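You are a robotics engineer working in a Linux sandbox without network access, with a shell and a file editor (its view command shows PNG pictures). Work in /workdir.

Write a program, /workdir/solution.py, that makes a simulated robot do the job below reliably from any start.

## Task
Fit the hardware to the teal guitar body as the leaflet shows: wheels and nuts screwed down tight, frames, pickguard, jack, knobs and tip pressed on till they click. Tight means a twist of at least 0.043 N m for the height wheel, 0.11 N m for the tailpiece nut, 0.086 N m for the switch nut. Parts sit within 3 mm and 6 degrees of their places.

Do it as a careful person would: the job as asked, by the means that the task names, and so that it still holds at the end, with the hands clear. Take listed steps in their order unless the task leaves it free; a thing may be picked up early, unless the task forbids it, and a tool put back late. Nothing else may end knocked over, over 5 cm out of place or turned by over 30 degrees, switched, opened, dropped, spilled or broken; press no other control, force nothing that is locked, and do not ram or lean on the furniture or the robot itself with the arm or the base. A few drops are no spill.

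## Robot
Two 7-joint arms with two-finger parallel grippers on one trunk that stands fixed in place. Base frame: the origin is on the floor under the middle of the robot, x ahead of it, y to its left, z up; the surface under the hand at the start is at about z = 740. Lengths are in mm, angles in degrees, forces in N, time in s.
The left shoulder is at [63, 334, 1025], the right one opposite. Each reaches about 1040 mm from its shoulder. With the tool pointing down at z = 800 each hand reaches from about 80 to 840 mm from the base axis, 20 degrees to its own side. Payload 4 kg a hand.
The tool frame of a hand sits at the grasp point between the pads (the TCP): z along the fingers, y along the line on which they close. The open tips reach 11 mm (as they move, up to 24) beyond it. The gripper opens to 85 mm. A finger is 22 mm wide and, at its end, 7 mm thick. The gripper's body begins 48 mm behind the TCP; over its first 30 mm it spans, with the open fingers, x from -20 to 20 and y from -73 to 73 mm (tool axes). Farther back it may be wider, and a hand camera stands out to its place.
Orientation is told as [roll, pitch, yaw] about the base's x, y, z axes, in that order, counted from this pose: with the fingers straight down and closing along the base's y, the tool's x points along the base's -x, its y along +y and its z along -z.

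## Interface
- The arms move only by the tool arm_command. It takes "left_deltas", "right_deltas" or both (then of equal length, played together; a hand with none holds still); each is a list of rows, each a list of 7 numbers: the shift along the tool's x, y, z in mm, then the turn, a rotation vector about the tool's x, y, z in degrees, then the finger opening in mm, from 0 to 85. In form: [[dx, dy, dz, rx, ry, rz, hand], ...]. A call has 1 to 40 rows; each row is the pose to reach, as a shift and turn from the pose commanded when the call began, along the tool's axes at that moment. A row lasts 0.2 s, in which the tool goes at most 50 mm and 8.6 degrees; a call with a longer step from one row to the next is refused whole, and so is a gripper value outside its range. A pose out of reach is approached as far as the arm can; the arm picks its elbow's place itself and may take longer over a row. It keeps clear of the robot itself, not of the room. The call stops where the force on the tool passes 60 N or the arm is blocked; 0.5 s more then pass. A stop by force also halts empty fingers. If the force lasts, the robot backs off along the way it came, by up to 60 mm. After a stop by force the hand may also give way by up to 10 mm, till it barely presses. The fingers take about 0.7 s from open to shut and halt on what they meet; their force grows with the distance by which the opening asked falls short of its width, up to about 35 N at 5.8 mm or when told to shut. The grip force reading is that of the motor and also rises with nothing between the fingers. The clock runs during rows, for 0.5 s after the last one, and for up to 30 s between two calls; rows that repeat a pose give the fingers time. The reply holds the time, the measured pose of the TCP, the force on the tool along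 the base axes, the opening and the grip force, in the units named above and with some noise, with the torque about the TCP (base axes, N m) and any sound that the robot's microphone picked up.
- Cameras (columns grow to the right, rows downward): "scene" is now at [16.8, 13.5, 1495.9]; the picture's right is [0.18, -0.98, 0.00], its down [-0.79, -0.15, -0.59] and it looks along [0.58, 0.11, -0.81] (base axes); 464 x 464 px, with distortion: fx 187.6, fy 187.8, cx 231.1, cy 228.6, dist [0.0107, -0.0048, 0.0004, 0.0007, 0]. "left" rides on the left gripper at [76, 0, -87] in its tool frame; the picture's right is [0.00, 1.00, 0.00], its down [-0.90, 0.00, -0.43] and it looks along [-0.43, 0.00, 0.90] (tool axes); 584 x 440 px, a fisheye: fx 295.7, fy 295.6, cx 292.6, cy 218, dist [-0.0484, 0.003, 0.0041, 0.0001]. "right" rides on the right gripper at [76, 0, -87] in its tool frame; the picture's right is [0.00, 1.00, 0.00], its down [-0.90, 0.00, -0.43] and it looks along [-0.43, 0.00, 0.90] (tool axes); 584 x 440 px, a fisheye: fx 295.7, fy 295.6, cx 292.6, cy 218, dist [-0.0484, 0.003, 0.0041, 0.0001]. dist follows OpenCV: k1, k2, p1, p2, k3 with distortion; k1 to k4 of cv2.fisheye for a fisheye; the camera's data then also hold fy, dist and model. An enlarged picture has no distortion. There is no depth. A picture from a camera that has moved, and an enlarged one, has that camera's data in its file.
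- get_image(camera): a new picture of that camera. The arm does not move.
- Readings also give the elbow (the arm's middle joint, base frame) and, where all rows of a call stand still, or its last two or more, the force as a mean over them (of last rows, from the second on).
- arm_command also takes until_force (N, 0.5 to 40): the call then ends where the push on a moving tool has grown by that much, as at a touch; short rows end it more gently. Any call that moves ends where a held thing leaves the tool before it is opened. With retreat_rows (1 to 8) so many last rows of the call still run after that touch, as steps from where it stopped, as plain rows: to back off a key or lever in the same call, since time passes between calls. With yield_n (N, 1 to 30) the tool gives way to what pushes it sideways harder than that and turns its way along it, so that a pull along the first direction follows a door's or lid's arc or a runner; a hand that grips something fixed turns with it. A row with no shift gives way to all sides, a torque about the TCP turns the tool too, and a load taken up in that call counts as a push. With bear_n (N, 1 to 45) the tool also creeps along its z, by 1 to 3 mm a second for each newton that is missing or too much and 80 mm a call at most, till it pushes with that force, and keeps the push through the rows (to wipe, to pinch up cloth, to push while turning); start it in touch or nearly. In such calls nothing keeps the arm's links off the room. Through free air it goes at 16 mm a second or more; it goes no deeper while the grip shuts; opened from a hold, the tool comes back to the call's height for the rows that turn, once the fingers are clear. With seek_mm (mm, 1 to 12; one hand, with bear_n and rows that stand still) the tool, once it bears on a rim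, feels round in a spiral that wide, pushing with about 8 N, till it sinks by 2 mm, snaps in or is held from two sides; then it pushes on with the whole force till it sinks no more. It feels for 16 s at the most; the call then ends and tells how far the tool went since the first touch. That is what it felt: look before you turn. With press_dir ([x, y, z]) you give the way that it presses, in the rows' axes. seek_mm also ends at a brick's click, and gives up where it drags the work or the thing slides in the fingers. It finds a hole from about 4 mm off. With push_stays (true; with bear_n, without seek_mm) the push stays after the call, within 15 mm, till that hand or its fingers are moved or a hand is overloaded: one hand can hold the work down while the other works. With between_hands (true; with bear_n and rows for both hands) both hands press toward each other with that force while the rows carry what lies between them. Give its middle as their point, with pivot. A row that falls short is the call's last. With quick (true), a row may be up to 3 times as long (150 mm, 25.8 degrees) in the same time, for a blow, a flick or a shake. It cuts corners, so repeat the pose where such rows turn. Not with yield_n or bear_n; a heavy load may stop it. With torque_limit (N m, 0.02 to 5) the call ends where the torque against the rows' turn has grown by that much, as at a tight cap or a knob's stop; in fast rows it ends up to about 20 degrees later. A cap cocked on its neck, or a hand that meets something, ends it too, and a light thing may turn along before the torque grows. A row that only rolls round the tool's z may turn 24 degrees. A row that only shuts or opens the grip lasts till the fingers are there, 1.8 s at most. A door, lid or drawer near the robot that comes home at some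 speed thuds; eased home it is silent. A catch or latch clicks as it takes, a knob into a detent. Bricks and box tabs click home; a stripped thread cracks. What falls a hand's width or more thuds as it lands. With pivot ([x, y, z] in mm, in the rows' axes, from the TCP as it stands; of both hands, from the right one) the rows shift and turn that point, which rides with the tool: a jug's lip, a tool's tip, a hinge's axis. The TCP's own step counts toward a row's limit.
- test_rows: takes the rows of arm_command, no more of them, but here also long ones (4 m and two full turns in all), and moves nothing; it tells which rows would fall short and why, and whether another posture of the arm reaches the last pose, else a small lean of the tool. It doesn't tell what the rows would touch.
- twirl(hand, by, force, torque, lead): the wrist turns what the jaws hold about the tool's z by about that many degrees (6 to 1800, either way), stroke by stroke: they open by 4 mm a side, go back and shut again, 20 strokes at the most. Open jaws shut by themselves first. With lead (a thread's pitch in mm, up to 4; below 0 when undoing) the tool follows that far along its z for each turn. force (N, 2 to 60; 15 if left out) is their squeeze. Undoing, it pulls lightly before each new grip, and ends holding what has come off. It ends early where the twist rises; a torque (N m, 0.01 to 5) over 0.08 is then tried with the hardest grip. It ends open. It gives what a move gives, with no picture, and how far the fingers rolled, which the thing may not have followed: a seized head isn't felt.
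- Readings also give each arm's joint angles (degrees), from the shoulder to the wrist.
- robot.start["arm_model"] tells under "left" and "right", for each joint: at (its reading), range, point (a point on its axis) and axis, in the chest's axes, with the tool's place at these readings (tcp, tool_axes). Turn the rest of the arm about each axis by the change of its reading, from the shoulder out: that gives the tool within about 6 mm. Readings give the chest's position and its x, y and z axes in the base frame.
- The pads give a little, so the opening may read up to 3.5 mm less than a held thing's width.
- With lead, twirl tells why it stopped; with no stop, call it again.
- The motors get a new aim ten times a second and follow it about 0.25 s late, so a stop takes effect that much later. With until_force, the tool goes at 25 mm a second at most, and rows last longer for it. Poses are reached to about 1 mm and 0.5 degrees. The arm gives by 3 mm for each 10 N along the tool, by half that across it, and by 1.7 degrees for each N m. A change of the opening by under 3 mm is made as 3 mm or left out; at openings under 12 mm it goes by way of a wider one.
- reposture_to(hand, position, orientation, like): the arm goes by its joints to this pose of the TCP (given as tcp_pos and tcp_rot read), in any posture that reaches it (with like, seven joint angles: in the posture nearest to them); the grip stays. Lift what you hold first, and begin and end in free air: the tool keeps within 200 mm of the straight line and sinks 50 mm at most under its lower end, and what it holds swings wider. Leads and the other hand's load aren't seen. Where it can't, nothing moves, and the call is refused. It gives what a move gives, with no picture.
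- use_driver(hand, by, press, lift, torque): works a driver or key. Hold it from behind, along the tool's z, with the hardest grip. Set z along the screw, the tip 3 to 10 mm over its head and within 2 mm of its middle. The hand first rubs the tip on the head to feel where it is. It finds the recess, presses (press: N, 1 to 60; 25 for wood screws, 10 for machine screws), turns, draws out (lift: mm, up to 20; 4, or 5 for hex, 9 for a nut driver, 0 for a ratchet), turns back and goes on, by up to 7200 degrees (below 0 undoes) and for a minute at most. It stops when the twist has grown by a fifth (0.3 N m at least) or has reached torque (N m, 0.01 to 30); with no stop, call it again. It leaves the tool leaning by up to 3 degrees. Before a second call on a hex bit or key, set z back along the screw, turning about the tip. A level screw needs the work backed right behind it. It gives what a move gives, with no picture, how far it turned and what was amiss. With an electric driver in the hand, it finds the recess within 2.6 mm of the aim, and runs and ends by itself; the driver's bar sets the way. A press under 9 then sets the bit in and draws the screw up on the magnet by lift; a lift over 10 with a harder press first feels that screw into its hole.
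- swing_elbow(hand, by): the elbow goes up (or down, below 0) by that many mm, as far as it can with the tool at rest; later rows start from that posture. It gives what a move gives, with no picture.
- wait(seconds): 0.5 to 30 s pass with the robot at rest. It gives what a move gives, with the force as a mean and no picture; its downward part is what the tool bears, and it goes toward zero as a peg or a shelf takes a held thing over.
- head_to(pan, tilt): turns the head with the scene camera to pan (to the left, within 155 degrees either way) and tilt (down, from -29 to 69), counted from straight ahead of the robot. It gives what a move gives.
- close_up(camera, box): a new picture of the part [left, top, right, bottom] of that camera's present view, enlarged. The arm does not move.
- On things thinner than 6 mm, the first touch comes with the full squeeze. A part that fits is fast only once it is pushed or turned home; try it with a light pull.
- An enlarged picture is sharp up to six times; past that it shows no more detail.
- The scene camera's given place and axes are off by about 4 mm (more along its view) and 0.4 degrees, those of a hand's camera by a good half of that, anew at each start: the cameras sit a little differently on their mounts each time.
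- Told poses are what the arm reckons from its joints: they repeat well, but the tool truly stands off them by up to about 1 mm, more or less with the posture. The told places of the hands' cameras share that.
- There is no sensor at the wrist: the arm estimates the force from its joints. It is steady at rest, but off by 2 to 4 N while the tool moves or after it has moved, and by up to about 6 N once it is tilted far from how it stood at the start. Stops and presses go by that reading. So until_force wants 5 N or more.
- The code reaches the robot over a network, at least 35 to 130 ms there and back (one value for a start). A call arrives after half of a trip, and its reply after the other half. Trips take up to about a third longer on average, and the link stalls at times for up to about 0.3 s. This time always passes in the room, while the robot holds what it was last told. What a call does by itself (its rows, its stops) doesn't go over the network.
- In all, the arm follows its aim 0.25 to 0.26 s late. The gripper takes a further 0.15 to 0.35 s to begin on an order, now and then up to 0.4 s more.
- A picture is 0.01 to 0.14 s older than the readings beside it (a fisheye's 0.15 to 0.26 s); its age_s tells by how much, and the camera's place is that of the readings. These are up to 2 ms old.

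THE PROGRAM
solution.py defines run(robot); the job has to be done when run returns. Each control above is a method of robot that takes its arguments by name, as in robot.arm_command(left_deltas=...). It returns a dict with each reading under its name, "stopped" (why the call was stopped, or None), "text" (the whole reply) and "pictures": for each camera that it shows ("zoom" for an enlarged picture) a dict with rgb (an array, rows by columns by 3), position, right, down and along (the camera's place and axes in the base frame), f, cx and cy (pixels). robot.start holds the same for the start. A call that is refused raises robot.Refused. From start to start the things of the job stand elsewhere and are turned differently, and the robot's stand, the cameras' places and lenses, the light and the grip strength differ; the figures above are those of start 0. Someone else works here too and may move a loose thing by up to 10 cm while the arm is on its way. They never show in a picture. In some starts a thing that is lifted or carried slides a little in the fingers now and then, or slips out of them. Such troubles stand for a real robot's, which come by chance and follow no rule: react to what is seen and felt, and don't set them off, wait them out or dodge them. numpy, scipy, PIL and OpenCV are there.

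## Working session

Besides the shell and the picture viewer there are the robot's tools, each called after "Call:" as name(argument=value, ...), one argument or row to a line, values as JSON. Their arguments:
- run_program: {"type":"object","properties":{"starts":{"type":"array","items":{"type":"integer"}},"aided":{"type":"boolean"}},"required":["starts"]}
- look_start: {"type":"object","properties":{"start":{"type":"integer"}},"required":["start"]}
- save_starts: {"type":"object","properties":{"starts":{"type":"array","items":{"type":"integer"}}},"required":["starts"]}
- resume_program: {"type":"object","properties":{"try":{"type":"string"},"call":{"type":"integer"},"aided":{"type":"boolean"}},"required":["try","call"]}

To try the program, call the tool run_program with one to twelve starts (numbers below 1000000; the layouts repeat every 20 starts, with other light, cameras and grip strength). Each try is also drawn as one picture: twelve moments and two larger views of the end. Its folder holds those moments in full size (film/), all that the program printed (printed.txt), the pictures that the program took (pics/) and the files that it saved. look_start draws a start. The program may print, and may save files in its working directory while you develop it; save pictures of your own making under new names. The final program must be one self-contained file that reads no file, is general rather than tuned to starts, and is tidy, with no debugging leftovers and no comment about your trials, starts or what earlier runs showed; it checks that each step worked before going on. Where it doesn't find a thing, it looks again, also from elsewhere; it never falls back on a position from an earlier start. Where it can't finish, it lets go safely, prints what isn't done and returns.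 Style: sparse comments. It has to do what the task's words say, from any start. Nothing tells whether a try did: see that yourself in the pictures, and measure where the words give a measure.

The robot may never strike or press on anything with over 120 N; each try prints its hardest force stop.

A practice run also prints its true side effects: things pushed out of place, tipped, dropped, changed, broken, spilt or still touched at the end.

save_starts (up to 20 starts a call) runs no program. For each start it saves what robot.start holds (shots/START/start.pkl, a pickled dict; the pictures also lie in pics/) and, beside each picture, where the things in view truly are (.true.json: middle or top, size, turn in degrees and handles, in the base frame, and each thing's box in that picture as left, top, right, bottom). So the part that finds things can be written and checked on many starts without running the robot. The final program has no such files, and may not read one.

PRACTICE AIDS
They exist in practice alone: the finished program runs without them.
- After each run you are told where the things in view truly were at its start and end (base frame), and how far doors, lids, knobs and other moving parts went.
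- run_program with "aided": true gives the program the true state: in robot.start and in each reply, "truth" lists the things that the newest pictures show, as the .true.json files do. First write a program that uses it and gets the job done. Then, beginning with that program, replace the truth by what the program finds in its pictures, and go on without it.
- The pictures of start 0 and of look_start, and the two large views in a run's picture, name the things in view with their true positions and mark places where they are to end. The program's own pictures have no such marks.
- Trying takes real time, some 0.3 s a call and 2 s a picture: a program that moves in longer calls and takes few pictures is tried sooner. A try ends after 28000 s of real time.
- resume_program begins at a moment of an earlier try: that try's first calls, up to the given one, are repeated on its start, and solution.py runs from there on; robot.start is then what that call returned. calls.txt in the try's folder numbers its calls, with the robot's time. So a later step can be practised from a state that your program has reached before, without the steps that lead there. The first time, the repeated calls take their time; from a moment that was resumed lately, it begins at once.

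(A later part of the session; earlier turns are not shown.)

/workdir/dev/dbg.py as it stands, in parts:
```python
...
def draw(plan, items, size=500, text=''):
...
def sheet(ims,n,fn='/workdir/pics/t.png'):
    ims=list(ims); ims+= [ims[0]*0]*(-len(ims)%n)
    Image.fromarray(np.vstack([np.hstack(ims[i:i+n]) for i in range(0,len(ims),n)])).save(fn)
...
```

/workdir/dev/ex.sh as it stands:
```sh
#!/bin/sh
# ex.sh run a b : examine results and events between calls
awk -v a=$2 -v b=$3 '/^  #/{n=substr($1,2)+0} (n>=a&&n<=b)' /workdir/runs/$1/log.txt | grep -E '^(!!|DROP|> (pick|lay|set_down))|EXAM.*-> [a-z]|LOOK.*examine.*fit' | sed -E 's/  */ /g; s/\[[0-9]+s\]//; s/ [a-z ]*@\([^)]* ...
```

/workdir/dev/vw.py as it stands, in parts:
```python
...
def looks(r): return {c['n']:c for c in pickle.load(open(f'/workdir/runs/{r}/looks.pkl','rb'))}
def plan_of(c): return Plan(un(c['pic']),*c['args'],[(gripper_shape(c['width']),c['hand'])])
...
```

Call:
run_program(
  starts=[164,165,166,167,168,169,170,171],
  aided=true,
)

```text
start 164: the program ran to its end; ended at 1868 s after 1038 calls; force stops 0; side effects: none; picture: runs/047_start164/film.png
truly, at the start (base frame, mm): cream pickup middle [534.0, -241.0, 753.0], turned -105.0 degrees; black pickup middle [352.0, -306.0, 753.0], turned -90.0 degrees; guitar bridge middle [756.0, 437.0, 747.0], turned -98.0 degrees; tailpiece middle [513.0, 571.0, 748.0], turned 143.0 degrees; control plate middle [616.0, 451.0, 753.0], turned -92.0 degrees; switch ring middle [667.0, -320.0, 753.0], turned -68.0 degrees; pickup frame middle [399.0, -214.0, 744.0], turned 123.0 degrees; pickup frame middle [821.0, -224.0, 744.0], turned -73.0 degrees; height wheel middle [717.0, 386.0, 744.0], turned -73.0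 degrees; tailpiece nut middle [347.0, 629.0, 747.0], turned 163.0 degrees; height wheel middle [541.0, 425.0, 744.0], turned -157.0 degrees; tailpiece nut middle [519.0, 487.0, 747.0], turned 101.0 degrees; gold dome knob middle [395.0, 487.0, 749.0], turned 138.0 degrees; gold dome knob middle [422.0, 578.0, 749.0], turned -155.0 degrees; gold dome knob middle [458.0, 404.0, 749.0], turned 133.0 degrees; gold dome knob middle [367.0, 440.0, 749.0], turned 96.0 degrees
truly, at the end (base frame, mm): cream pickup middle [498.0, 82.0, 788.0], turned -90.0 degrees; black pickup middle [498.0, -3.0, 788.0], turned -90.0 degrees; guitar bridge middle [497.0, 132.0, 806.0], turned -90.0 degrees; tailpiece middle [498.0, 182.0, 798.0], turned 90.0 degrees; control plate middle [395.0, 208.0, 788.0], turned 90.0 degrees; switch ring middle [586.0, -15.0, 788.0], turned -62.0 degrees; pickup frame middle [498.0, 82.0, 791.0], turned -90.0 degrees; pickup frame middle [498.0, -4.0, 791.0], turned -90.0 degrees; height wheel middle [535.0, 132.0, 795.0], turned -103.0 degrees; tailpiece nut middle [539.0, 182.0, 811.0], turned 90.0 degrees; tailpiece nut middle [457.0, 182.0, 811.0], turned 56.0 degrees; gold dome knob middle [395.0, 186.0, 799.0], turned 92.0 degrees; gold dome knob middle [395.0, 230.0, 799.0], turned 164.0 degrees; gold dome knob middle [395.0, 142.0, 799.0], turned 102.0 degrees; gold dome knob middle [395.0, 274.0, 799.0], turned 66.0 degrees; switch nut middle [586.0, -15.0, 799.0], turned -108.0 degrees
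SKIPPED jack@(75.0, 128.0) the jack was not where it had been seen

start 165: the program ran to its end; ended at 1869 s after 1175 calls; force stops 0; side effects: none; picture: runs/047_start165/film.png
truly, at the start (base frame, mm): cream pickup middle [522.0, -189.0, 753.0], turned -27.0 degrees; black pickup middle [378.0, -188.0, 753.0], turned 128.0 degrees; guitar bridge middle [399.0, 473.0, 747.0], turned 173.0 degrees; tailpiece middle [441.0, 637.0, 748.0], turned 73.0 degrees; control plate middle [577.0, 449.0, 753.0], turned -92.0 degrees; switch ring middle [675.0, -329.0, 753.0], turned -81.0 degrees; pickup frame middle [748.0, -274.0, 744.0], turned -15.0 degrees; pickup frame middle [505.0, -315.0, 744.0], turned 100.0 degrees; height wheel middle [456.0, 579.0, 744.0], turned -81.0 degrees; tailpiece nut middle [745.0, 527.0, 747.0], turned -82.0 degrees; height wheel middle [637.0, 392.0, 744.0], turned 98.0 degrees; tailpiece nut middle [455.0, 423.0, 747.0], turned 141.0 degrees; gold dome knob middle [706.0, 328.0, 749.0], turned 173.0 degrees; gold dome knob middle [507.0, 507.0, 749.0], turned 55.0 degrees; gold dome knob middle [464.0, 511.0, 749.0], turned -89.0 degrees; gold dome knob middle [351.0, 479.0, 749.0], turned 44.0 degrees
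truly, at the end (base frame, mm): cream pickup middle [498.0, 82.0, 788.0], turned -90.0 degrees; black pickup middle [498.0, -4.0, 788.0], turned 90.0 degrees; guitar bridge middle [498.0, 132.0, 805.0], turned 90.0 degrees; tailpiece middle [498.0, 182.0, 798.0], turned 91.0 degrees; control plate middle [395.0, 208.0, 788.0], turned 90.0 degrees; switch ring middle [586.0, -15.0, 788.0], turned -62.0 degrees; pickup frame middle [498.0, -4.0, 791.0], turned -90.0 degrees; pickup frame middle [498.0, 82.0, 791.0], turned 89.0 degrees; tailpiece nut middle [539.0, 182.0, 811.0], turned -125.0 degrees; tailpiece nut middle [457.0, 182.0, 811.0], turned 114.0 degrees; gold dome knob middle [395.0, 186.0, 799.0], turned 160.0 degrees; gold dome knob middle [395.0, 230.0, 799.0], turned 10.0 degrees; gold dome knob middle [395.0, 142.0, 799.0], turned -134.0 degrees; gold dome knob middle [395.0, 274.0, 799.0], turned 13.0 degrees; switch nut middle [464.0, -230.0, 744.0], turned 21.0 degrees; switch tip middle [586.0, -15.0, 810.0], turned 141.0 degrees
SKIPPED switch nut@(88.0, -147.0) the switch nut was not where it had been seen

start 166: the program ran to its end; ended at 5040 s after 2303 calls; force stops 0; side effects: none; picture: runs/047_start166/film.png
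truly, at the start (base frame, mm): cream pickup middle [460.0, -331.0, 753.0], turned -85.0 degrees; black pickup middle [467.0, -446.0, 753.0], turned -86.0 degrees; guitar bridge middle [653.0, 434.0, 747.0], turned -150.0 degrees; tailpiece middle [556.0, 354.0, 748.0], turned 63.0 degrees; control plate middle [723.0, 296.0, 753.0], turned -90.0 degrees; switch ring middle [708.0, -491.0, 753.0], turned -111.0 degrees; pickup frame middle [636.0, -341.0, 744.0], turned -32.0 degrees; pickup frame middle [612.0, -464.0, 744.0], turned -155.0 degrees; height wheel middle [534.0, 236.0, 744.0], turned -16.0 degrees; tailpiece nut middle [429.0, 513.0, 747.0], turned -76.0 degrees; height wheel middle [788.0, 230.0, 744.0], turned -175.0 degrees; tailpiece nut middle [418.0, 362.0, 747.0], turned 172.0 degrees; gold dome knob middle [646.0, 258.0, 749.0], turned 43.0 degrees; gold dome knob middle [526.0, 438.0, 749.0], turned -3.0 degrees; gold dome knob middle [464.0, 292.0, 749.0], turned -54.0 degrees; gold dome knob middle [424.0, 408.0, 749.0], turned 15.0 degrees
truly, at the end (base frame, mm): cream pickup middle [493.0, -320.0, 758.0], turned -1.0 degrees; black pickup middle [467.0, -446.0, 753.0], turned -86.0 degrees; guitar bridge middle [597.0, -17.0, 806.0], turned -90.0 degrees; tailpiece middle [599.0, 32.0, 798.0], turned 90.0 degrees; control plate middle [655.0, 198.0, 744.0], turned -176.0 degrees; switch ring middle [686.0, -165.0, 788.0], turned -94.0 degrees; pickup frame middle [646.0, -299.0, 746.0], turned 116.0 degrees; pickup frame middle [598.0, -68.0, 791.0], turned -90.0 degrees; height wheel middle [635.0, -18.0, 795.0], turned 171.0 degrees; tailpiece nut middle [639.0, 32.0, 811.0], turned 133.0 degrees; gold dome knob middle [495.0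, 124.0, 800.0], turned 37.0 degrees; gold dome knob middle [495.0, 80.0, 799.0], turned -48.0 degrees; gold dome knob middle [495.0, 36.0, 799.0], turned -94.0 degrees; gold dome knob middle [495.0, -8.0, 799.0], turned -37.0 degrees; switch nut middle [686.0, -165.0, 799.0], turned -81.0 degrees; switch tip middle [686.0, -165.0, 810.0], turned -157.0 degrees
SKIPPED pickup@(0.0, -50.0) the pickup was not where it had been seen
SKIPPED pickup@(0.0, -136.0) the pickup was not where it had been seen
SKIPPED pickup frame@(0.0, -136.0) no hand can get at the pickup frame
SKIPPED control plate@(-103.0, 75.5) the fingers did not close on the control plate
SKIPPED knob@(-103.0, 141.5) the knob was not where it had been seen

start 167: the program ran to its end; ended at 2089 s after 1196 calls; force stops 0; side effects: none; picture: runs/047_start167/film.png
truly, at the start (base frame, mm): cream pickup middle [543.0, -269.0, 753.0], turned -90.0 degrees; black pickup middle [418.0, -351.0, 753.0], turned -173.0 degrees; guitar bridge middle [637.0, 395.0, 747.0], turned -57.0 degrees; tailpiece middle [647.0, 494.0, 748.0], turned -16.0 degrees; control plate middle [748.0, 387.0, 753.0], turned -102.0 degrees; switch ring middle [719.0, -421.0, 753.0], turned -76.0 degrees; pickup frame middle [849.0, -384.0, 744.0], turned 13.0 degrees; pickup frame middle [574.0, -404.0, 744.0], turned 94.0 degrees; height wheel middle [436.0, 310.0, 744.0], turned 50.0 degrees; tailpiece nut middle [505.0, 466.0, 747.0], turned 33.0 degrees; height wheel middle [511.0, 510.0, 744.0], turned -153.0 degrees; tailpiece nut middle [573.0, 503.0, 747.0], turned -166.0 degrees; gold dome knob middle [479.0, 382.0, 749.0], turned -29.0 degrees; gold dome knob middle [403.0, 259.0,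 749.0], turned 60.0 degrees; gold dome knob middle [661.0, 296.0, 749.0], turned -88.0 degrees; gold dome knob middle [557.0, 315.0, 749.0], turned -134.0 degrees
truly, at the end (base frame, mm): cream pickup middle [597.0, -18.0, 788.0], turned -89.0 degrees; black pickup middle [598.0, -104.0, 788.0], turned -90.0 degrees; guitar bridge middle [599.0, 33.0, 806.0], turned 90.0 degrees; tailpiece middle [599.0, 82.0, 798.0], turned -90.0 degrees; control plate middle [495.0, 108.0, 788.0], turned 90.0 degrees; switch ring middle [741.0, -395.0, 741.0], turned 30.0 degrees; pickup frame middle [598.0, -104.0, 791.0], turned 90.0 degrees; pickup frame middle [598.0, -18.0, 791.0], turned 90.0 degrees; height wheel middle [561.0, 32.0, 795.0], turned -1.0 degrees; tailpiece nut middle [561.0, 81.0, 812.0], turned -13.0 degrees; height wheel middle [635.0, 32.0, 795.0], turned 164.0 degrees; tailpiece nut middle [639.0, 82.0, 811.0], turned 142.0 degrees; gold dome knob middle [495.0, 130.0, 799.0], turned -58.0 degrees; gold dome knob middle [495.0, 174.0, 799.0], turned 45.0 degrees; gold dome knob middle [495.0, 86.0, 799.0], turned -117.0 degrees; gold dome knob middle [495.0, 42.0, 799.0], turned -169.0 degrees
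SKIPPED switch ring@(88.0, -147.0) the fingers did not close on the switch ring

start 168: the program ran to its end; ended at 3892 s after 1666 calls; force stops 0; side effects: none; picture: runs/047_start168/film.png
truly, at the start (base frame, mm): cream pickup middle [465.0, -269.0, 753.0], turned -175.0 degrees; black pickup middle [399.0, -387.0, 753.0], turned -114.0 degrees; guitar bridge middle [686.0, 513.0, 747.0], turned -126.0 degrees; tailpiece middle [506.0, 328.0, 748.0], turned 0.0 degrees; control plate middle [778.0, 293.0, 753.0], turned -94.0 degrees; switch ring middle [742.0, -410.0, 753.0], turned -65.0 degrees; pickup frame middle [553.0, -289.0, 744.0], turned -92.0 degrees; pickup frame middle [516.0, -387.0, 744.0], turned -87.0 degrees; height wheel middle [580.0, 360.0, 744.0], turned -113.0 degrees; tailpiece nut middle [498.0, 500.0, 747.0], turned -36.0 degrees; height wheel middle [409.0, 576.0, 744.0], turned -171.0 degrees; tailpiece nut middle [429.0, 400.0, 747.0], turned -179.0 degrees; gold dome knob middle [480.0, 428.0, 749.0], turned -90.0 degrees; gold dome knob middle [445.0, 315.0, 749.0], turned 175.0 degrees; gold dome knob middle [597.0, 405.0, 749.0], turned -109.0 degrees; gold dome knob middle [374.0, 283.0, 749.0], turned -149.0 degrees
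truly, at the end (base frame, mm): cream pickup middle [548.0, -18.0, 788.0], turned -90.0 degrees; black pickup middle [548.0, -104.0, 788.0], turned -89.0 degrees; guitar bridge middle [548.0, 32.0, 806.0], turned -89.0 degrees; tailpiece middle [549.0, 82.0, 798.0], turned -90.0 degrees; control plate middle [624.0, 234.0, 744.0], turned 159.0 degrees; switch ring middle [636.0, -114.0, 788.0], turned -27.0 degrees; pickup frame middle [548.0, -104.0, 791.0], turned -90.0 degrees; pickup frame middle [548.0, -14.0, 798.0], turned -93.0 degrees; tailpiece nut middle [589.0, 82.0, 811.0], turned -160.0 degrees; tailpiece nut middle [507.0, 82.0, 811.0], turned 138.0 degrees; gold dome knob middle [445.0, 42.0, 799.0], turned -137.0 degrees; gold dome knob middle [445.0, 86.0, 799.0], turned 145.0 degrees; gold dome knob middle [445.0, 130.0, 799.0], turned -133.0 degrees; gold dome knob middle [445.0, 174.0, 799.0], turned -166.0 degrees; switch nut middle [636.0, -115.0, 799.0], turned 170.0 degrees; switch tip middle [636.0, -115.0, 810.0], turned 61.0 degrees
SKIPPED pickup frame@(0.0, -50.0) the pickup frame cannot be held the way that its place needs
SKIPPED control plate@(-103.0, 75.5) the fingers did not close on the control plate

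start 169: the program ran to its end; ended at 2964 s after 1787 calls; force stops 0; side effects: none; picture: runs/047_start169/film.png
truly, at the start (base frame, mm): cream pickup middle [415.0, -266.0, 753.0], turned -179.0 degrees; black pickup middle [344.0, -254.0, 753.0], turned -176.0 degrees; guitar bridge middle [480.0, 604.0, 747.0], turned -7.0 degrees; tailpiece middle [357.0, 528.0, 748.0], turned -85.0 degrees; control plate middle [621.0, 502.0, 753.0], turned -60.0 degrees; switch ring middle [712.0, -207.0, 753.0], turned -109.0 degrees; pickup frame middle [490.0, -162.0, 744.0], turned -87.0 degrees; pickup frame middle [521.0, -246.0, 744.0], turned -60.0 degrees; height wheel middle [535.0, 591.0, 744.0], turned 116.0 degrees; tailpiece nut middle [486.0, 531.0, 747.0], turned -169.0 degrees; height wheel middle [363.0, 476.0, 744.0], turned -100.0 degrees; tailpiece nut middle [354.0, 438.0, 747.0], turned 107.0 degrees; gold dome knob middle [710.0, 544.0, 749.0], turned -86.0 degrees; gold dome knob middle [528.0, 407.0, 749.0], turned 31.0 degrees; gold dome knob middle [445.0, 454.0, 749.0], turned -117.0 degrees; gold dome knob middle [401.0, 428.0, 749.0], turned -146.0 degrees
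truly, at the end (base frame, mm): cream pickup middle [496.0, 82.0, 788.0], turned -90.0 degrees; black pickup middle [495.0, -5.0, 788.0], turned -91.0 degrees; guitar bridge middle [496.0, 131.0, 806.0], turned 90.0 degrees; tailpiece middle [497.0, 181.0, 798.0], turned -90.0 degrees; control plate middle [395.0, 208.0, 788.0], turned -91.0 degrees; switch ring middle [583.0, -17.0, 788.0], turned -10.0 degrees; pickup frame middle [496.0, 81.0, 791.0], turned -91.0 degrees; pickup frame middle [495.0, -5.0, 791.0], turned -92.0 degrees; height wheel middle [459.0, 131.0, 795.0], turned 102.0 degrees; tailpiece nut middle [456.0, 182.0, 811.0], turned 148.0 degrees; height wheel middle [533.0, 131.0, 795.0], turned -138.0 degrees; tailpiece nut middle [538.0, 180.0, 811.0], turned 119.0 degrees; gold dome knob middle [394.0, 230.0, 799.0], turned -125.0 degrees; gold dome knob middle [393.0, 142.0, 799.0], turned 1.0 degrees; gold dome knob middle [394.0, 186.0, 799.0], turned -162.0 degrees; gold dome knob middle [395.0, 274.0, 799.0], turned -176.0 degrees
SKIPPED tailpiece nut@(-41.0, 50.0) the tailpiece nut did not slide into its place

start 170: the program ran to its end; ended at 2143 s after 1277 calls; force stops 0; side effects: none; picture: runs/047_start170/film.png
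truly, at the start (base frame, mm): cream pickup middle [378.0, -263.0, 753.0], turned 29.0 degrees; black pickup middle [478.0, -282.0, 753.0], turned -120.0 degrees; guitar bridge middle [417.0, 509.0, 747.0], turned 1.0 degrees; tailpiece middle [521.0, 359.0, 748.0], turned -148.0 degrees; control plate middle [675.0, 369.0, 753.0], turned -89.0 degrees; switch ring middle [590.0, -443.0, 753.0], turned -90.0 degrees; pickup frame middle [505.0, -388.0, 744.0], turned 73.0 degrees; pickup frame middle [577.0, -283.0, 744.0], turned -21.0 degrees; height wheel middle [597.0, 316.0, 744.0], turned -52.0 degrees; tailpiece nut middle [726.0, 336.0, 747.0], turned 48.0 degrees; height wheel middle [467.0, 472.0, 744.0], turned -108.0 degrees; tailpiece nut middle [538.0, 491.0, 747.0], turned -71.0 degrees; gold dome knob middle [442.0, 361.0, 749.0], turned -105.0 degrees; gold dome knob middle [620.0, 510.0, 749.0], turned 62.0 degrees; gold dome knob middle [439.0, 318.0, 749.0], turned 8.0 degrees; gold dome knob middle [619.0, 370.0, 749.0], turned 116.0 degrees
truly, at the end (base frame, mm): cream pickup middle [548.0, -18.0, 788.0], turned 90.0 degrees; black pickup middle [547.0, -103.0, 788.0], turned -90.0 degrees; guitar bridge middle [547.0, 32.0, 806.0], turned -90.0 degrees; tailpiece middle [548.0, 82.0, 798.0], turned -90.0 degrees; control plate middle [445.0, 108.0, 788.0], turned 90.0 degrees; switch ring middle [637.0, -114.0, 788.0], turned -45.0 degrees; pickup frame middle [548.0, -18.0, 791.0], turned 90.0 degrees; pickup frame middle [548.0, -104.0, 791.0], turned -90.0 degrees; height wheel middle [585.0, 32.0, 795.0], turned -148.0 degrees; tailpiece nut middle [589.0, 82.0, 811.0], turned -125.0 degrees; gold dome knob middle [445.0, 174.0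, 799.0], turned 68.0 degrees; gold dome knob middle [445.0, 86.0, 799.0], turned 16.0 degrees; gold dome knob middle [445.0, 42.0, 799.0], turned -22.0 degrees; gold dome knob middle [445.0, 130.0, 799.0], turned 94.0 degrees; switch nut middle [636.0, -114.0, 799.0], turned 165.0 degrees; switch tip middle [636.0, -114.0, 810.0], turned 176.0 degrees
SKIPPED jack@(75.0, 128.0) the jack was not where it had been seen

start 171: the program ran to its end; ended at 3829 s after 2325 calls; force stops 0; side effects: none; picture: runs/047_start171/film.png
truly, at the start (base frame, mm): cream pickup middle [519.0, -201.0, 753.0], turned 170.0 degrees; black pickup middle [429.0, -209.0, 753.0], turned 35.0 degrees; guitar bridge middle [505.0, 492.0, 747.0], turned -159.0 degrees; tailpiece middle [513.0, 610.0, 748.0], turned -44.0 degrees; control plate middle [733.0, 474.0, 753.0], turned -89.0 degrees; switch ring middle [710.0, -326.0, 753.0], turned -100.0 degrees; pickup frame middle [830.0, -245.0, 744.0], turned 102.0 degrees; pickup frame middle [615.0, -309.0, 744.0], turned -113.0 degrees; height wheel middle [595.0, 494.0, 744.0], turned -168.0 degrees; tailpiece nut middle [811.0, 322.0, 747.0], turned -148.0 degrees; height wheel middle [645.0, 420.0, 744.0], turned -154.0 degrees; tailpiece nut middle [617.0, 364.0, 747.0], turned 160.0 degrees; gold dome knob middle [785.0, 438.0, 749.0], turned 42.0 degrees; gold dome knob middle [557.0, 439.0, 749.0], turned -106.0 degrees; gold dome knob middle [405.0, 582.0, 749.0], turned 10.0 degrees; gold dome knob middle [635.0, 619.0, 749.0], turned -30.0 degrees
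truly, at the end (base frame, mm): cream pickup middle [598.0, 83.0, 788.0], turned -90.0 degrees; black pickup middle [598.0, -4.0, 788.0], turned 91.0 degrees; guitar bridge middle [598.0, 132.0, 806.0], turned -90.0 degrees; tailpiece middle [598.0, 183.0, 798.0], turned -90.0 degrees; control plate middle [494.0, 208.0, 788.0], turned -90.0 degrees; switch ring middle [685.0, -14.0, 788.0], turned -34.0 degrees; pickup frame middle [598.0, -4.0, 791.0], turned 90.0 degrees; pickup frame middle [598.0, 82.0, 791.0], turned -90.0 degrees; height wheel middle [561.0, 132.0, 795.0], turned 150.0 degrees; tailpiece nut middle [639.0, 182.0, 811.0], turned -171.0 degrees; height wheel middle [635.0, 132.0, 795.0], turned 179.0 degrees; tailpiece nut middle [557.0, 182.0, 811.0], turned 128.0 degrees; gold dome knob middle [495.0, 230.0, 799.0], turned 43.0 degrees; gold dome knob middle [517.0, 187.0, 798.0], turned -130.0 degrees; gold dome knob middle [495.0, 186.0, 799.0], turned -24.0 degrees; gold dome knob middle [495.0, 142.0, 799.0], turned -74.0 degrees
SKIPPED pickguard@(-78.0, -104.5) the pickguard was not found
SKIPPED knob@(-103.0, 141.5) the knob was not found
SKIPPED switch nut@(88.0, -147.0) the fingers met something beside the switch nut
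```

```bash
cd /workdir/dev; grep -c '^DROP' ../runs/047*/log.txt | tr '\n' ' '; python3 fl.py 047 | cut -c1-330
```

```text
../runs/047_start164/log.txt:12 ../runs/047_start165/log.txt:14 ../runs/047_start166/log.txt:16 ../runs/047_start167/log.txt:14 ../runs/047_start168/log.txt:17 ../runs/047_start169/log.txt:18 ../runs/047_start170/log.txt:15 ../runs/047_start171/log.txt:14 164 jack DROP#550 ?#566 ?#582 ?#586 SW ?#616 SW SW ?#682
165 switch nut DROP#1072 ?#1090 ?#1095 ?#1103 SW ?#1111 ?#1114 ?#1118
166 pickup DROP#328 lay ?#356 ?#361 ?#366 ?#382 ?#398 SW lay ?#477 SW ?#534
166 pickup SW ?#577 SW ?#628 SW ?#695 SW ?#754 SW ?#812 SW ?#841 SW ?#893 SW lay ?#975
166 pickup frame DROP#1079 SW ?#1133 SW ?#1186 SW ?#1242 SW ?#1296 SW ?#1346 SW ?#1396 SW nohand#1436
166 control plate DROP#1557 met#1575 met#1584 shut#1594 shut#1615 SW shut#1677 SW shut#1744 shut#1767
166 knob DROP#1932 ?#1947 ?#1952 ?#1955 ?#1958 SW ?#2026 SW ?#2093 SW ?#2161
167 switch ring DROP#928 shut#949 shut#971 shut#993 met#1014 shut#1024 shut#1047 SW shut#1102
168 pickup frame DROP#480 SLIP#501 lay lay lay lay lay lay lay lay lay lay lay lay lay lay lay lay lay lay lay lay lay lay lay lay lay lay lay lay lay lay lay lay lay lay lay lay !! complete Setback('the pickup frame ca#1028
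168 control plate DROP#1170 met#1188 shut#1196 shut#1215 shut#1234 SW shut#1279 shut#1299 shut#1320
169 tailpiece nut DROP#318 noslide#393 lay noslide#460 lay noslide#527 lay noslide#594 lay noslide#661 lay noslide#728 lay noslide#795 lay
170 jack DROP#643 SW ?#705 ?#710 ?#715 SW SW ?#802 SW ?#864 ?#867
171 pickguard DROP#425 shut#443 shut#465 SW shut#496 SW shut#554 SW shut#609 SW SW lost#680
171 knob SW SW SW ?#1716 SW ?#1785 SW SW SW SW lost#1994
171 switch nut DROP#2170 ?#2187 ?#2192 ?#2199 ?#2215 ?#2220 ?#2225 met#2244
{'tailpiece': (6, 0), 'bridge': (8, 0), 'tailpiece nut': (11, 1), 'pickup': (10, 2), 'pickguard': (7, 1), 'pickup frame': (10, 2), 'control plate': (6, 2), 'switch ring': (6, 1), 'switch nut': (4, 2), 'switch tip': (8, 0), 'height wheel': (8, 0), 'jack': (6, 2), 'knob': (18, 2)}
```

```bash
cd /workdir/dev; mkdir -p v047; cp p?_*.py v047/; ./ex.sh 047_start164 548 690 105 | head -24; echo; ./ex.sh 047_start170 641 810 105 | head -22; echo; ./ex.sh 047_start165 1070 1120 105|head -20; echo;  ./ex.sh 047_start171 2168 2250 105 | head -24
```

```text
DROP jack[593.5 -4.2 833.5] rel [ 96. -138. 46.]
!! insert ('dropped')
 561 jacck:0.70 jacck:0.70 fit 0.13 trust 0.54 nov 0.81 slant 107 = jack[517.9 80.1 791.1]/116/90
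> pick right jack[517.9 80.1 791.1]/116/90
 567 jacck:0.65 jacck:0.64 fit 0.16 trust 0.41 nov 0.74 slant 0 = switch nut[519. 90.3 800.3]
!! pick ('the jack was not')
 579 jacck:0.70 jacck:0.70 fit 0.09 trust 0.50 nov 0.95 slant 64 = jack[514.2 23.6 806.3]/63.5/4
 580 jacck:0.61 jacck:0.61 fit 0.10 trust 0.54 nov 1.00 slant 116 = jack[492. -26.6 803.5]/116/180
> pick left jack[492. -26.6 803.5]/116/180
 583 jacck:0.70 jacck:0.64 fit 0.22 trust 0.59 nov 1.00 slant 112 = jack[488. -20. 789.3]/116/179
!! pick ('the jack was not')
> pick left jack[488. -20. 789.3]/116/179
 587 jacck:0.70 jacck:0.68 fit 0.18 trust 0.52 nov 0.99 slant 77 = jack[494.1 -39.4 827.3]/63.5/-179
!! pick ('the jack was not')
 598 jacck:0.69 jacck:0.69 fit 0.06 trust 0.54 nov 0.98 slant 64 = jack[512.7 103.3 793.1]/63.5/179
 604 jacck:0.51 jacck:0.42 fit 0.05 trust 0.10 nov 0.11 slant 116 = jack[ 299.1 -519.1 756.5]/116/180
 609 jacck:0.58 jacck:0.58 fit 0.09 trust 0.48 nov 1.00 slant 64 = jack[ 625.7 -206.5 746.1]/63.5/178
 612 jacck:0.57 jacck:0.57 fit 0.11 trust 0.61 nov 1.00 slant 71 = jack[ 628. -206. 744.9]/63.5/179
> pick right jack[ 628. -206. 744.9]/63.5/179
!! pick ('the jack was not')
 628 jacck:0.57 jacck:0.57 fit 0.14 trust 0.49 nov 1.00 slant 64 = jack[ 626.1 -224.2 746.1]/63.5/2
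 638 jacck:0.54 jacck:0.54 fit 0.08 trust 0.48 nov 1.00 slant 63 = jack[ 607.4 -205.8 746.1]/63.5/91
 639 jacck:0.53 jacck:0.52 fit 0.03 trust 0.54 nov 1.00 slant 69 = jack[ 602.6 -229.1 757.6]/63.5/90
 643 jacck:0.71 jacck:0.71 fit 0.17 trust 0.18 nov 0.00 slant 63 = jack[474.2 -46. 793.1]/63.5/179

DROP jack[ 464.5 -267.4 772.4] rel [ -83. -300. -15.]
!! insert ('dropped')
 654 jacck:0.75 jacck:0.75 fit 0.20 trust 0.20 nov 0.00 slant 63 = jack[ 526.3 -142.4 793.1]/63.5/177
 655 jacck:0.74 jacck:0.74 fit 0.19 trust 0.21 nov 0.00 slant 63 = jack[ 544.6 -142.1 793.1]/63.5/-179
 659 jacck:0.75 jacck:0.74 fit 0.17 trust 0.26 nov 0.00 slant 65 = jack[ 525.2 -149.3 808.7]/63.5/180
 665 swiip:0.41 jacck:0.40 fit 0.14 trust 0.44 nov 0.82 slant 116 = jack[ 429.5 -317. 756.5]/116/-11
 666 jacck:0.43 jacck:0.30 fit 0.08 trust 0.38 nov 0.73 slant 64 = jack[ 355.5 -237.2 746.1]/63.5/-98
 669 jacck:0.67 jacck:0.66 fit 0.24 trust 0.20 nov 0.01 slant 64 = jack[ 540.2 -207. 749.1]/63.5/175
 674 jacck:0.56 jacck:0.54 fit 0.01 trust 0.39 nov 0.81 slant 74 = jack[ 694.3 -318.5 764.8]/63.5/-88
 675 jacck:0.51 jacck:0.51 fit 0.09 trust 0.50 nov 1.00 slant 71 = jack[ 689.3 -308.9 751.3]/63.5/-86
 687 jacck:0.57 jacck:0.57 fit 0.12 trust 0.15 nov 0.00 slant 75 = jack[400.9 80.3 755.6]/63.5/-81
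> pick right jack[ 689.3 -308.9 751.3]/63.5/-86
 706 jacck:0.55 jacck:0.54 fit 0.24 trust 0.53 nov 1.00 slant 64 = jack[ 687.2 -302.5 746.1]/63.5/-86
!! pick ('the jack was not')
> pick right jack[ 687.2 -302.5 746.1]/63.5/-86
 711 jacck:0.51 jacck:0.50 fit 0.25 trust 0.59 nov 1.00 slant 64 = jack[ 669.9 -307.4 746.1]/63.5/-178
!! pick ('the jack was not')
> pick right jack[ 669.9 -307.4 746.1]/63.5/-178
!! pick ('the jack was not')
 735 swiip:0.43 jacck:0.42 fit 0.23 trust 0.52 nov 0.82 slant 116 = jack[ 428.3 -317.2 756.5]/116/-9
 737 jacck:0.53 jacck:0.52 fit 0.07 trust 0.48 nov 1.00 slant 64 = jack[ 649.8 -310.7 746.1]/63.5/93
 738 jacck:0.55 jacck:0.55 fit 0.06 trust 0.48 nov 1.00 slant 74 = jack[ 645. -323.1 758.3]/63.5/92

DROP switch nut[ 502.3 -185.8 771.2] rel [ 4. -317. -16.]
!! insert ('dropped')
 1085 swiut:0.73 swiut:0.73 fit 0.06 trust 0.60 nov 1.00 slant 110 = switch nut[ 610.4 -239. 754.4]/90/179
> pick right switch nut[ 610.4 -239. 754.4]/90/179
 1091 swiut:0.71 swiut:0.70 fit 0.07 trust 0.62 nov 1.00 slant 90 = switch nut[ 611.7 -232.7 774.3]/90/-0
!! pick ('the switch nut was not')
> pick right switch nut[ 611.7 -232.7 774.3]/90/-0
 1096 swiut:0.64 swiut:0.63 fit 0.04 trust 0.55 nov 1.00 slant 90 = switch nut[ 607.8 -196.2 749.7]/90/-86
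!! pick ('the switch nut was not')
> pick left switch nut[ 607.8 -196.2 749.7]/90/-86
 1104 swiut:0.65 swiut:0.65 fit 0.04 trust 0.56 nov 1.00 slant 90 = switch nut[ 604.6 -188.9 749.7]/90/-179
!! pick ('the switch nut was not')
 1108 swiut:0.80 swiut:0.80 fit 0.00 trust 0.59 nov 0.99 slant 114 = switch nut[454.1 -25.2 813.6]/90/-89
> pick left switch nut[454.1 -25.2 813.6]/90/-89
 1112 swiut:0.84 swiut:0.82 fit 0.16 trust 0.72 nov 1.00 slant 89 = switch nut[460.8 -17.4 812.1]/90/-93
!! pick ('the switch nut was not')
> pick left switch nut[460.8 -17.4 812.1]/90/-93
 1115 swiut:0.75 swiut:0.75 fit 0.36 trust 0.83 nov 1.00 slant 66 = switch nut[464.7 -16.9 801.3]/90/-89
!! pick ('the switch nut was not')
> pick left switch nut[464.7 -16.9 801.3]/90/-89

DROP switch nut[ 721.8 -322. 777.2] rel [ 125. -455. -10.]
!! insert ('dropped')
 2183 swiut:0.76 swiut:0.76 fit 0.04 trust 0.66 nov 1.00 slant 111 = switch nut[ 738.1 -186.8 767.3]/90/-32
> pick right switch nut[ 738.1 -186.8 767.3]/90/-32
 2188 swiut:0.67 swiut:0.67 fit 0.17 trust 0.66 nov 1.00 slant 90 = switch nut[ 749. -211.2 749.8]/90/-122
!! pick ('the switch nut was not')
> pick right switch nut[ 749. -211.2 749.8]/90/-122
 2193 swiut:0.65 swiut:0.65 fit 0.04 trust 0.60 nov 1.00 slant 117 = switch nut[ 733.8 -200.8 754.7]/90/-121
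!! pick ('the switch nut was not')
> pick right switch nut[ 733.8 -200.8 754.7]/90/-121
 2200 swiut:0.71 swiut:0.69 fit 0.02 trust 0.41 nov 1.00 slant 90 = switch nut[ 740. -202.9 749.8]/90/-122
!! pick ('the switch nut was not')
 2211 swiut:0.79 swiut:0.78 fit 0.00 trust 0.62 nov 1.00 slant 82 = switch nut[ 712.4 -222.4 766.6]/90/-31
> pick right switch nut[ 712.4 -222.4 766.6]/90/-31
 2216 swiut:0.74 swiut:0.74 fit 0.01 trust 0.71 nov 1.00 slant 111 = switch nut[ 708.1 -229.2 773.6]/90/-32
!! pick ('the switch nut was not')
> pick right switch nut[ 708.1 -229.2 773.6]/90/-32
 2221 swiut:0.68 swiut:0.66 fit 0.14 trust 0.65 nov 1.00 slant 86 = switch nut[ 700.5 -230.3 754.6]/90/14
!! pick ('the switch nut was not')
> pick right switch nut[ 700.5 -230.3 754.6]/90/14
 2226 swiut:0.55 swiut:0.55 fit 0.03 trust 0.48 nov 1.00 slant 90 = switch nut[ 690.9 -226.8 749.8]/90/101
!! pick ('the switch nut was not')
 2237 swiut:0.75 swiut:0.75 fit 0.00 trust 0.63 nov 1.00 slant 90 = switch nut[ 699.7 -127.1 749.7]/90/92
> pick right switch nut[ 699.7 -127.1 749.7]/90/92
```

```bash
cd /workdir/dev; for a in "164 548 690" "170 641 810" "171 2168 2250"; do set -- $a; awk -v a=$2 -v b=$3 '/^  #/{n=substr($1,2)+0} (n>=a&&n<=b)' ../runs/047_start$1/log.txt | grep -E 'SEEN|glance' | sed -E "s/.*(\('(output jack|switch nut)[^)]*\)).*/\1/" | cut -c1-70| head -3; done; cat vw.py | head -40
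```

```text
  SEEN [('cream pickup', [498.0, 82.0, 788.0], 0, -90.0), ('black pick
  LOOK 554 glance 
  SEEN [('cream pickup', [498.0, 82.0, 788.0], 0, -90.0), ('black pick
  SEEN [('cream pickup', [548.0, -18.0, 788.0], 0, 90.0), ('black pick
  LOOK 646 glance 
  LOOK 704 glance 
  SEEN [('cream pickup', [598.0, 83.0, 788.0], 0, -90.0), ('black pick
  LOOK 2175 glance 
  LOOK 2186 glance 
# vw.py size run:n[,n..] ... : redraw logged looks
for f in ('p1_vision','p2_models','p3_arm','p4_bench','dbg'): exec(open('/workdir/dev/'+f+'.py').read())
K={k.name:k for k in KINDS}
def looks(r): return {c['n']:c for c in pickle.load(open(f'/workdir/runs/{r}/looks.pkl','rb'))}
def plan_of(c): return Plan(un(c['pic']),*c['args'],[(gripper_shape(c['width']),c['hand'])])
def shape_of(c):
    b=Bench(); b.fitted=[Part(K[n],f) for n,f in c['fitted']]; return b.shape()
if __name__=='__main__':
    ims=[]; size=int(sys.argv[1])
    for a in sys.argv[2:]:
        r,ns=a.split(':'); L=looks(r)
        for n in ns.split(','):
            c=L[min(L,key=lambda k:abs(k-.2-abs(int(n)))+99*(L[k]['tag']=='glance'))]; it=[(K[k].shape if k in K else shape_of(c),f) for k,f in c['fits'][-1:]]
            if c['tag']=='sight_load': it=[(K[c['load'][0]].shape,c['fits'][-1][1]@c['load'][1])]
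            if c['tag']=='inspect': it=[]
            if not it and c['tag']=='sight_site': it=[(shape_of(c),c['body'])]
            ims.append(draw(plan_of(c),it if int(n)>0 else [],size,f"{r} {n} {c['tag']}"))
    sheet(ims,min(len(ims),1800//size))
```

```bash
cd /workdir/dev; cat > vs.py <<'E'
# vs.py size run:n[:tag] ... : first look with that tag (default scout) at or after call n
exec(open('vw.py').read().split("if __name")[0])
ims=[]; size=int(sys.argv[1])
for a in sys.argv[2:]:
    r,n,tag=(a+':scout').split(':')[:3]; L=looks(r); k=min(k for k in L if k>=int(n) and L[k]['tag']==tag)
    ims.append(draw(plan_of(L[k]),[],size,f"{r[9:]} {k} {L[k]['args'][1].round()}"))
sheet(ims,min(len(ims),1800//size))
E
python3 vs.py 580 047_start164:552 047_start170:645 047_start171:2172
```

```text
(no output)
```

View /workdir/pics/t.png

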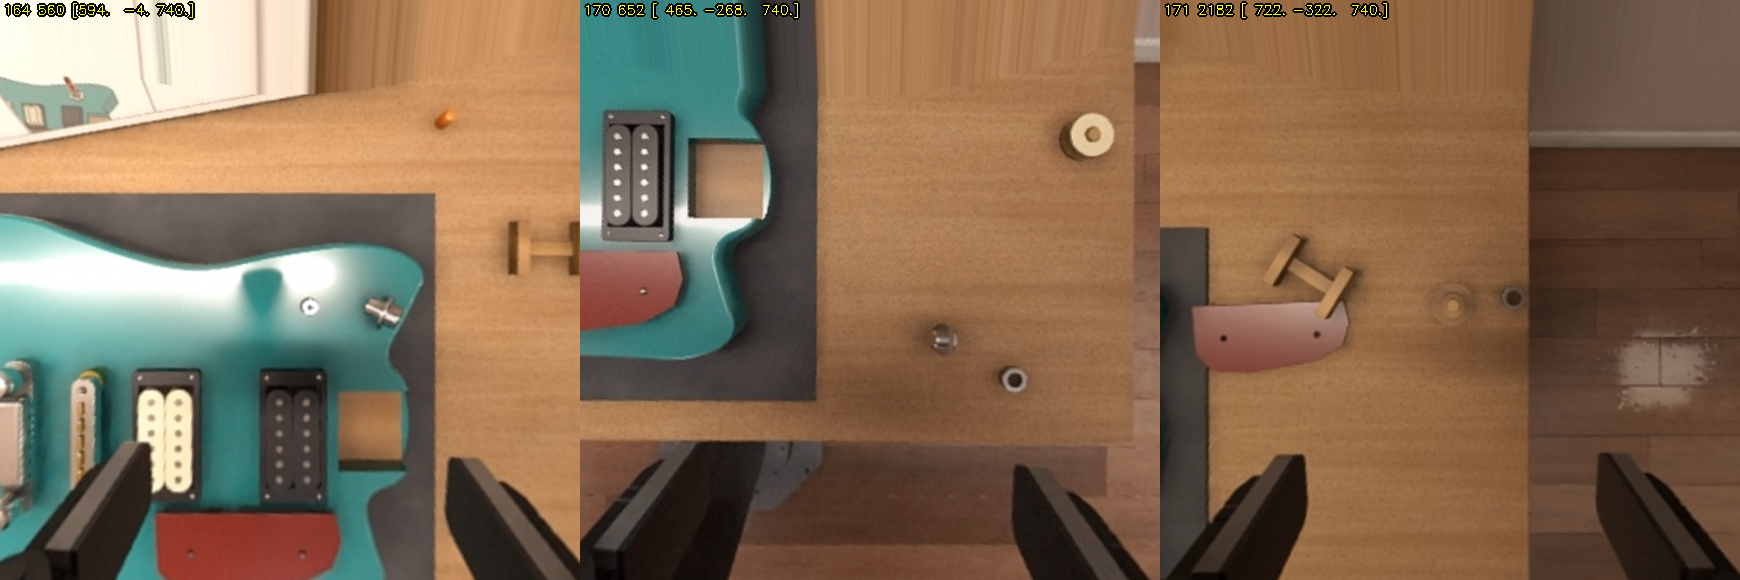

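```bash
cd /workdir/dev; python3 vw.py 300 047_start170:665,735 047_start166:339,357,362,1090,1572,1591 047_start168:493,514,540,1184 047_start169:335,411 047_start171:440,461 047_start167:945,1010; cp ../pics/t.png ../pics/t1.png; ./ex.sh 047_start166 326 400 105; ./ex.sh 047_start168 478 560 105;  ./ex.sh 047_start169 316 420 105
```

```text
DROP pickup[ 526.2 -239.4 806.4] rel [ -71. -222. 19.]
!! insert ('dropped')
 338 picup:0.86 picup:0.85 fit 0.27 trust 0.71 nov 0.88 slant 90 = pickup[ 502.7 -294.3 757.8]/90/6
> pick right pickup[ 502.7 -294.3 757.8]/90/6
 343 picup:0.83 picup:0.83 fit 0.23 trust 0.71 nov 0.90 slant 86 = pickup[ 500.5 -295.7 752.4]/90/6
> set_down
> lay right [ 492.85 -307.33 757.8 ] [90. 0. 0.] 
> pick right pickup[ 492.8 -307.3 757.8]/90/0
 357 picup:0.72 picup:0.50 fit 0.23 trust 0.63 nov 0.82 slant 90 = pickup[ 497.3 -332.3 757.8]/90/180
!! pick ('the pickup was not')
> pick right pickup[ 497.3 -332.3 757.8]/90/180
 362 picup:0.77 picup:0.65 fit 0.04 trust 0.60 nov 0.80 slant 90 = pickup[ 497.2 -307.1 757.8]/90/0
!! pick ('the pickup was not')
> pick right pickup[ 497.2 -307.1 757.8]/90/0
 367 picup:0.70 picup:0.50 fit 0.17 trust 0.48 nov 0.82 slant 90 = pickup[ 497.8 -332.2 757.8]/90/-180
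!! pick ('the pickup was not')
 378 picup:0.87 picup:0.87 fit 0.26 trust 0.53 nov 0.86 slant 90 = pickup[ 496.9 -307.5 757.8]/90/0
> pick right pickup[ 496.9 -307.5 757.8]/90/0
 383 picup:0.69 picup:0.52 fit 0.33 trust 0.47 nov 0.90 slant 90 = pickup[ 497.4 -332.3 757.8]/90/180
!! pick ('the pickup was not')
 394 picup:0.80 picup:0.79 fit 0.08 trust 0.55 nov 0.68 slant 79 = pickup[ 500.8 -307.3 787.5]/90/-180
> pick right pickup[ 500.8 -307.3 787.5]/90/-180
 399 picup:0.71 picup:0.49 fit 0.48 trust 0.44 nov 0.86 slant 90 = pickup[ 497.3 -307.5 757.8]/90/-0
!! pick ('the pickup was not')
DROP pickup frame[ 562.3 -246.8 806.8] rel [ 16. -277. 20.]
!! insert ('dropped')
 490 picme:0.77 picme:0.77 fit 0.86 trust 1.07 nov 0.96 slant 0 = pickup frame[ 555.6 -280.6 740. ]
> pick right pickup frame[ 516.4 -388.7 740. ]
 496 picme:0.77 picme:0.77 fit 0.38 trust 0.70 nov 0.21 slant 0 = pickup frame[ 516.1 -387.5 740. ]
!! insert ('the pickup frame slipped from the fingers')
 512 picme:0.86 picme:0.86 fit 0.75 trust 1.02 nov 0.98 slant 20 = pickup frame[547.7 -16.5 795.3]
> pick right pickup frame[ 555.6 -280.6 740. ]
 519 picme:0.76 picme:0.76 fit 0.54 trust 0.88 nov 0.95 slant 0 = pickup frame[ 556.3 -280.3 740. ]
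> set_down
> lay right [ 557.44 -281.91 740. ] [ 0. 0. -15.] 
> pick right pickup frame[ 557.4 -281.9 740. ]
 533 picme:0.76 picme:0.76 fit 0.55 trust 0.87 nov 0.86 slant 0 = pickup frame[ 557.2 -281.7 740. ]
> set_down
> lay right [ 557.44 -281.91 740. ] [ 0. 0. -15.] 
> pick right pickup frame[ 557.4 -281.9 740. ]
 547 picme:0.76 picme:0.76 fit 0.33 trust 0.77 nov 0.85 slant 0 = pickup frame[ 557.5 -282.7 740. ]
> set_down
> lay right [ 557.44 -281.91 740. ] [ 0. 0. -15.] 
> pick right pickup frame[ 557.4 -281.9 740. ]
 561 picme:0.76 picme:0.76 fit 0.61 trust 0.90 nov 0.87 slant 0 = pickup frame[ 557.2 -281.9 740. ]
DROP tailpiece nut[456.2 181.6 810.3] rel [-42. 50. 23.]
!! insert ('dropped')
 329 taiut:0.88 taiut:0.88 fit 0.07 trust 0.58 nov 0.81 slant 0 = tailpiece nut[455.3 180.7 787. ]
> pick left tailpiece nut[353.7 439. 740. ]
 335 taiut:0.62 taiut:0.62 fit 0.66 trust 0.77 nov 0.05 slant 0 = tailpiece nut[353.7 437.8 740. ]
!! insert ('the tailpiece nut did not slide into its place')
> set_down
> lay left [424.51 182.03 787. ] [ 0. 0. 165.] 
> pick left tailpiece nut[424.5 182. 787. ]
 402 taiut:0.81 taiut:0.81 fit 0.79 trust 0.64 nov 0.00 slant 0 = tailpiece nut[422.2 182.4 787. ]
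```

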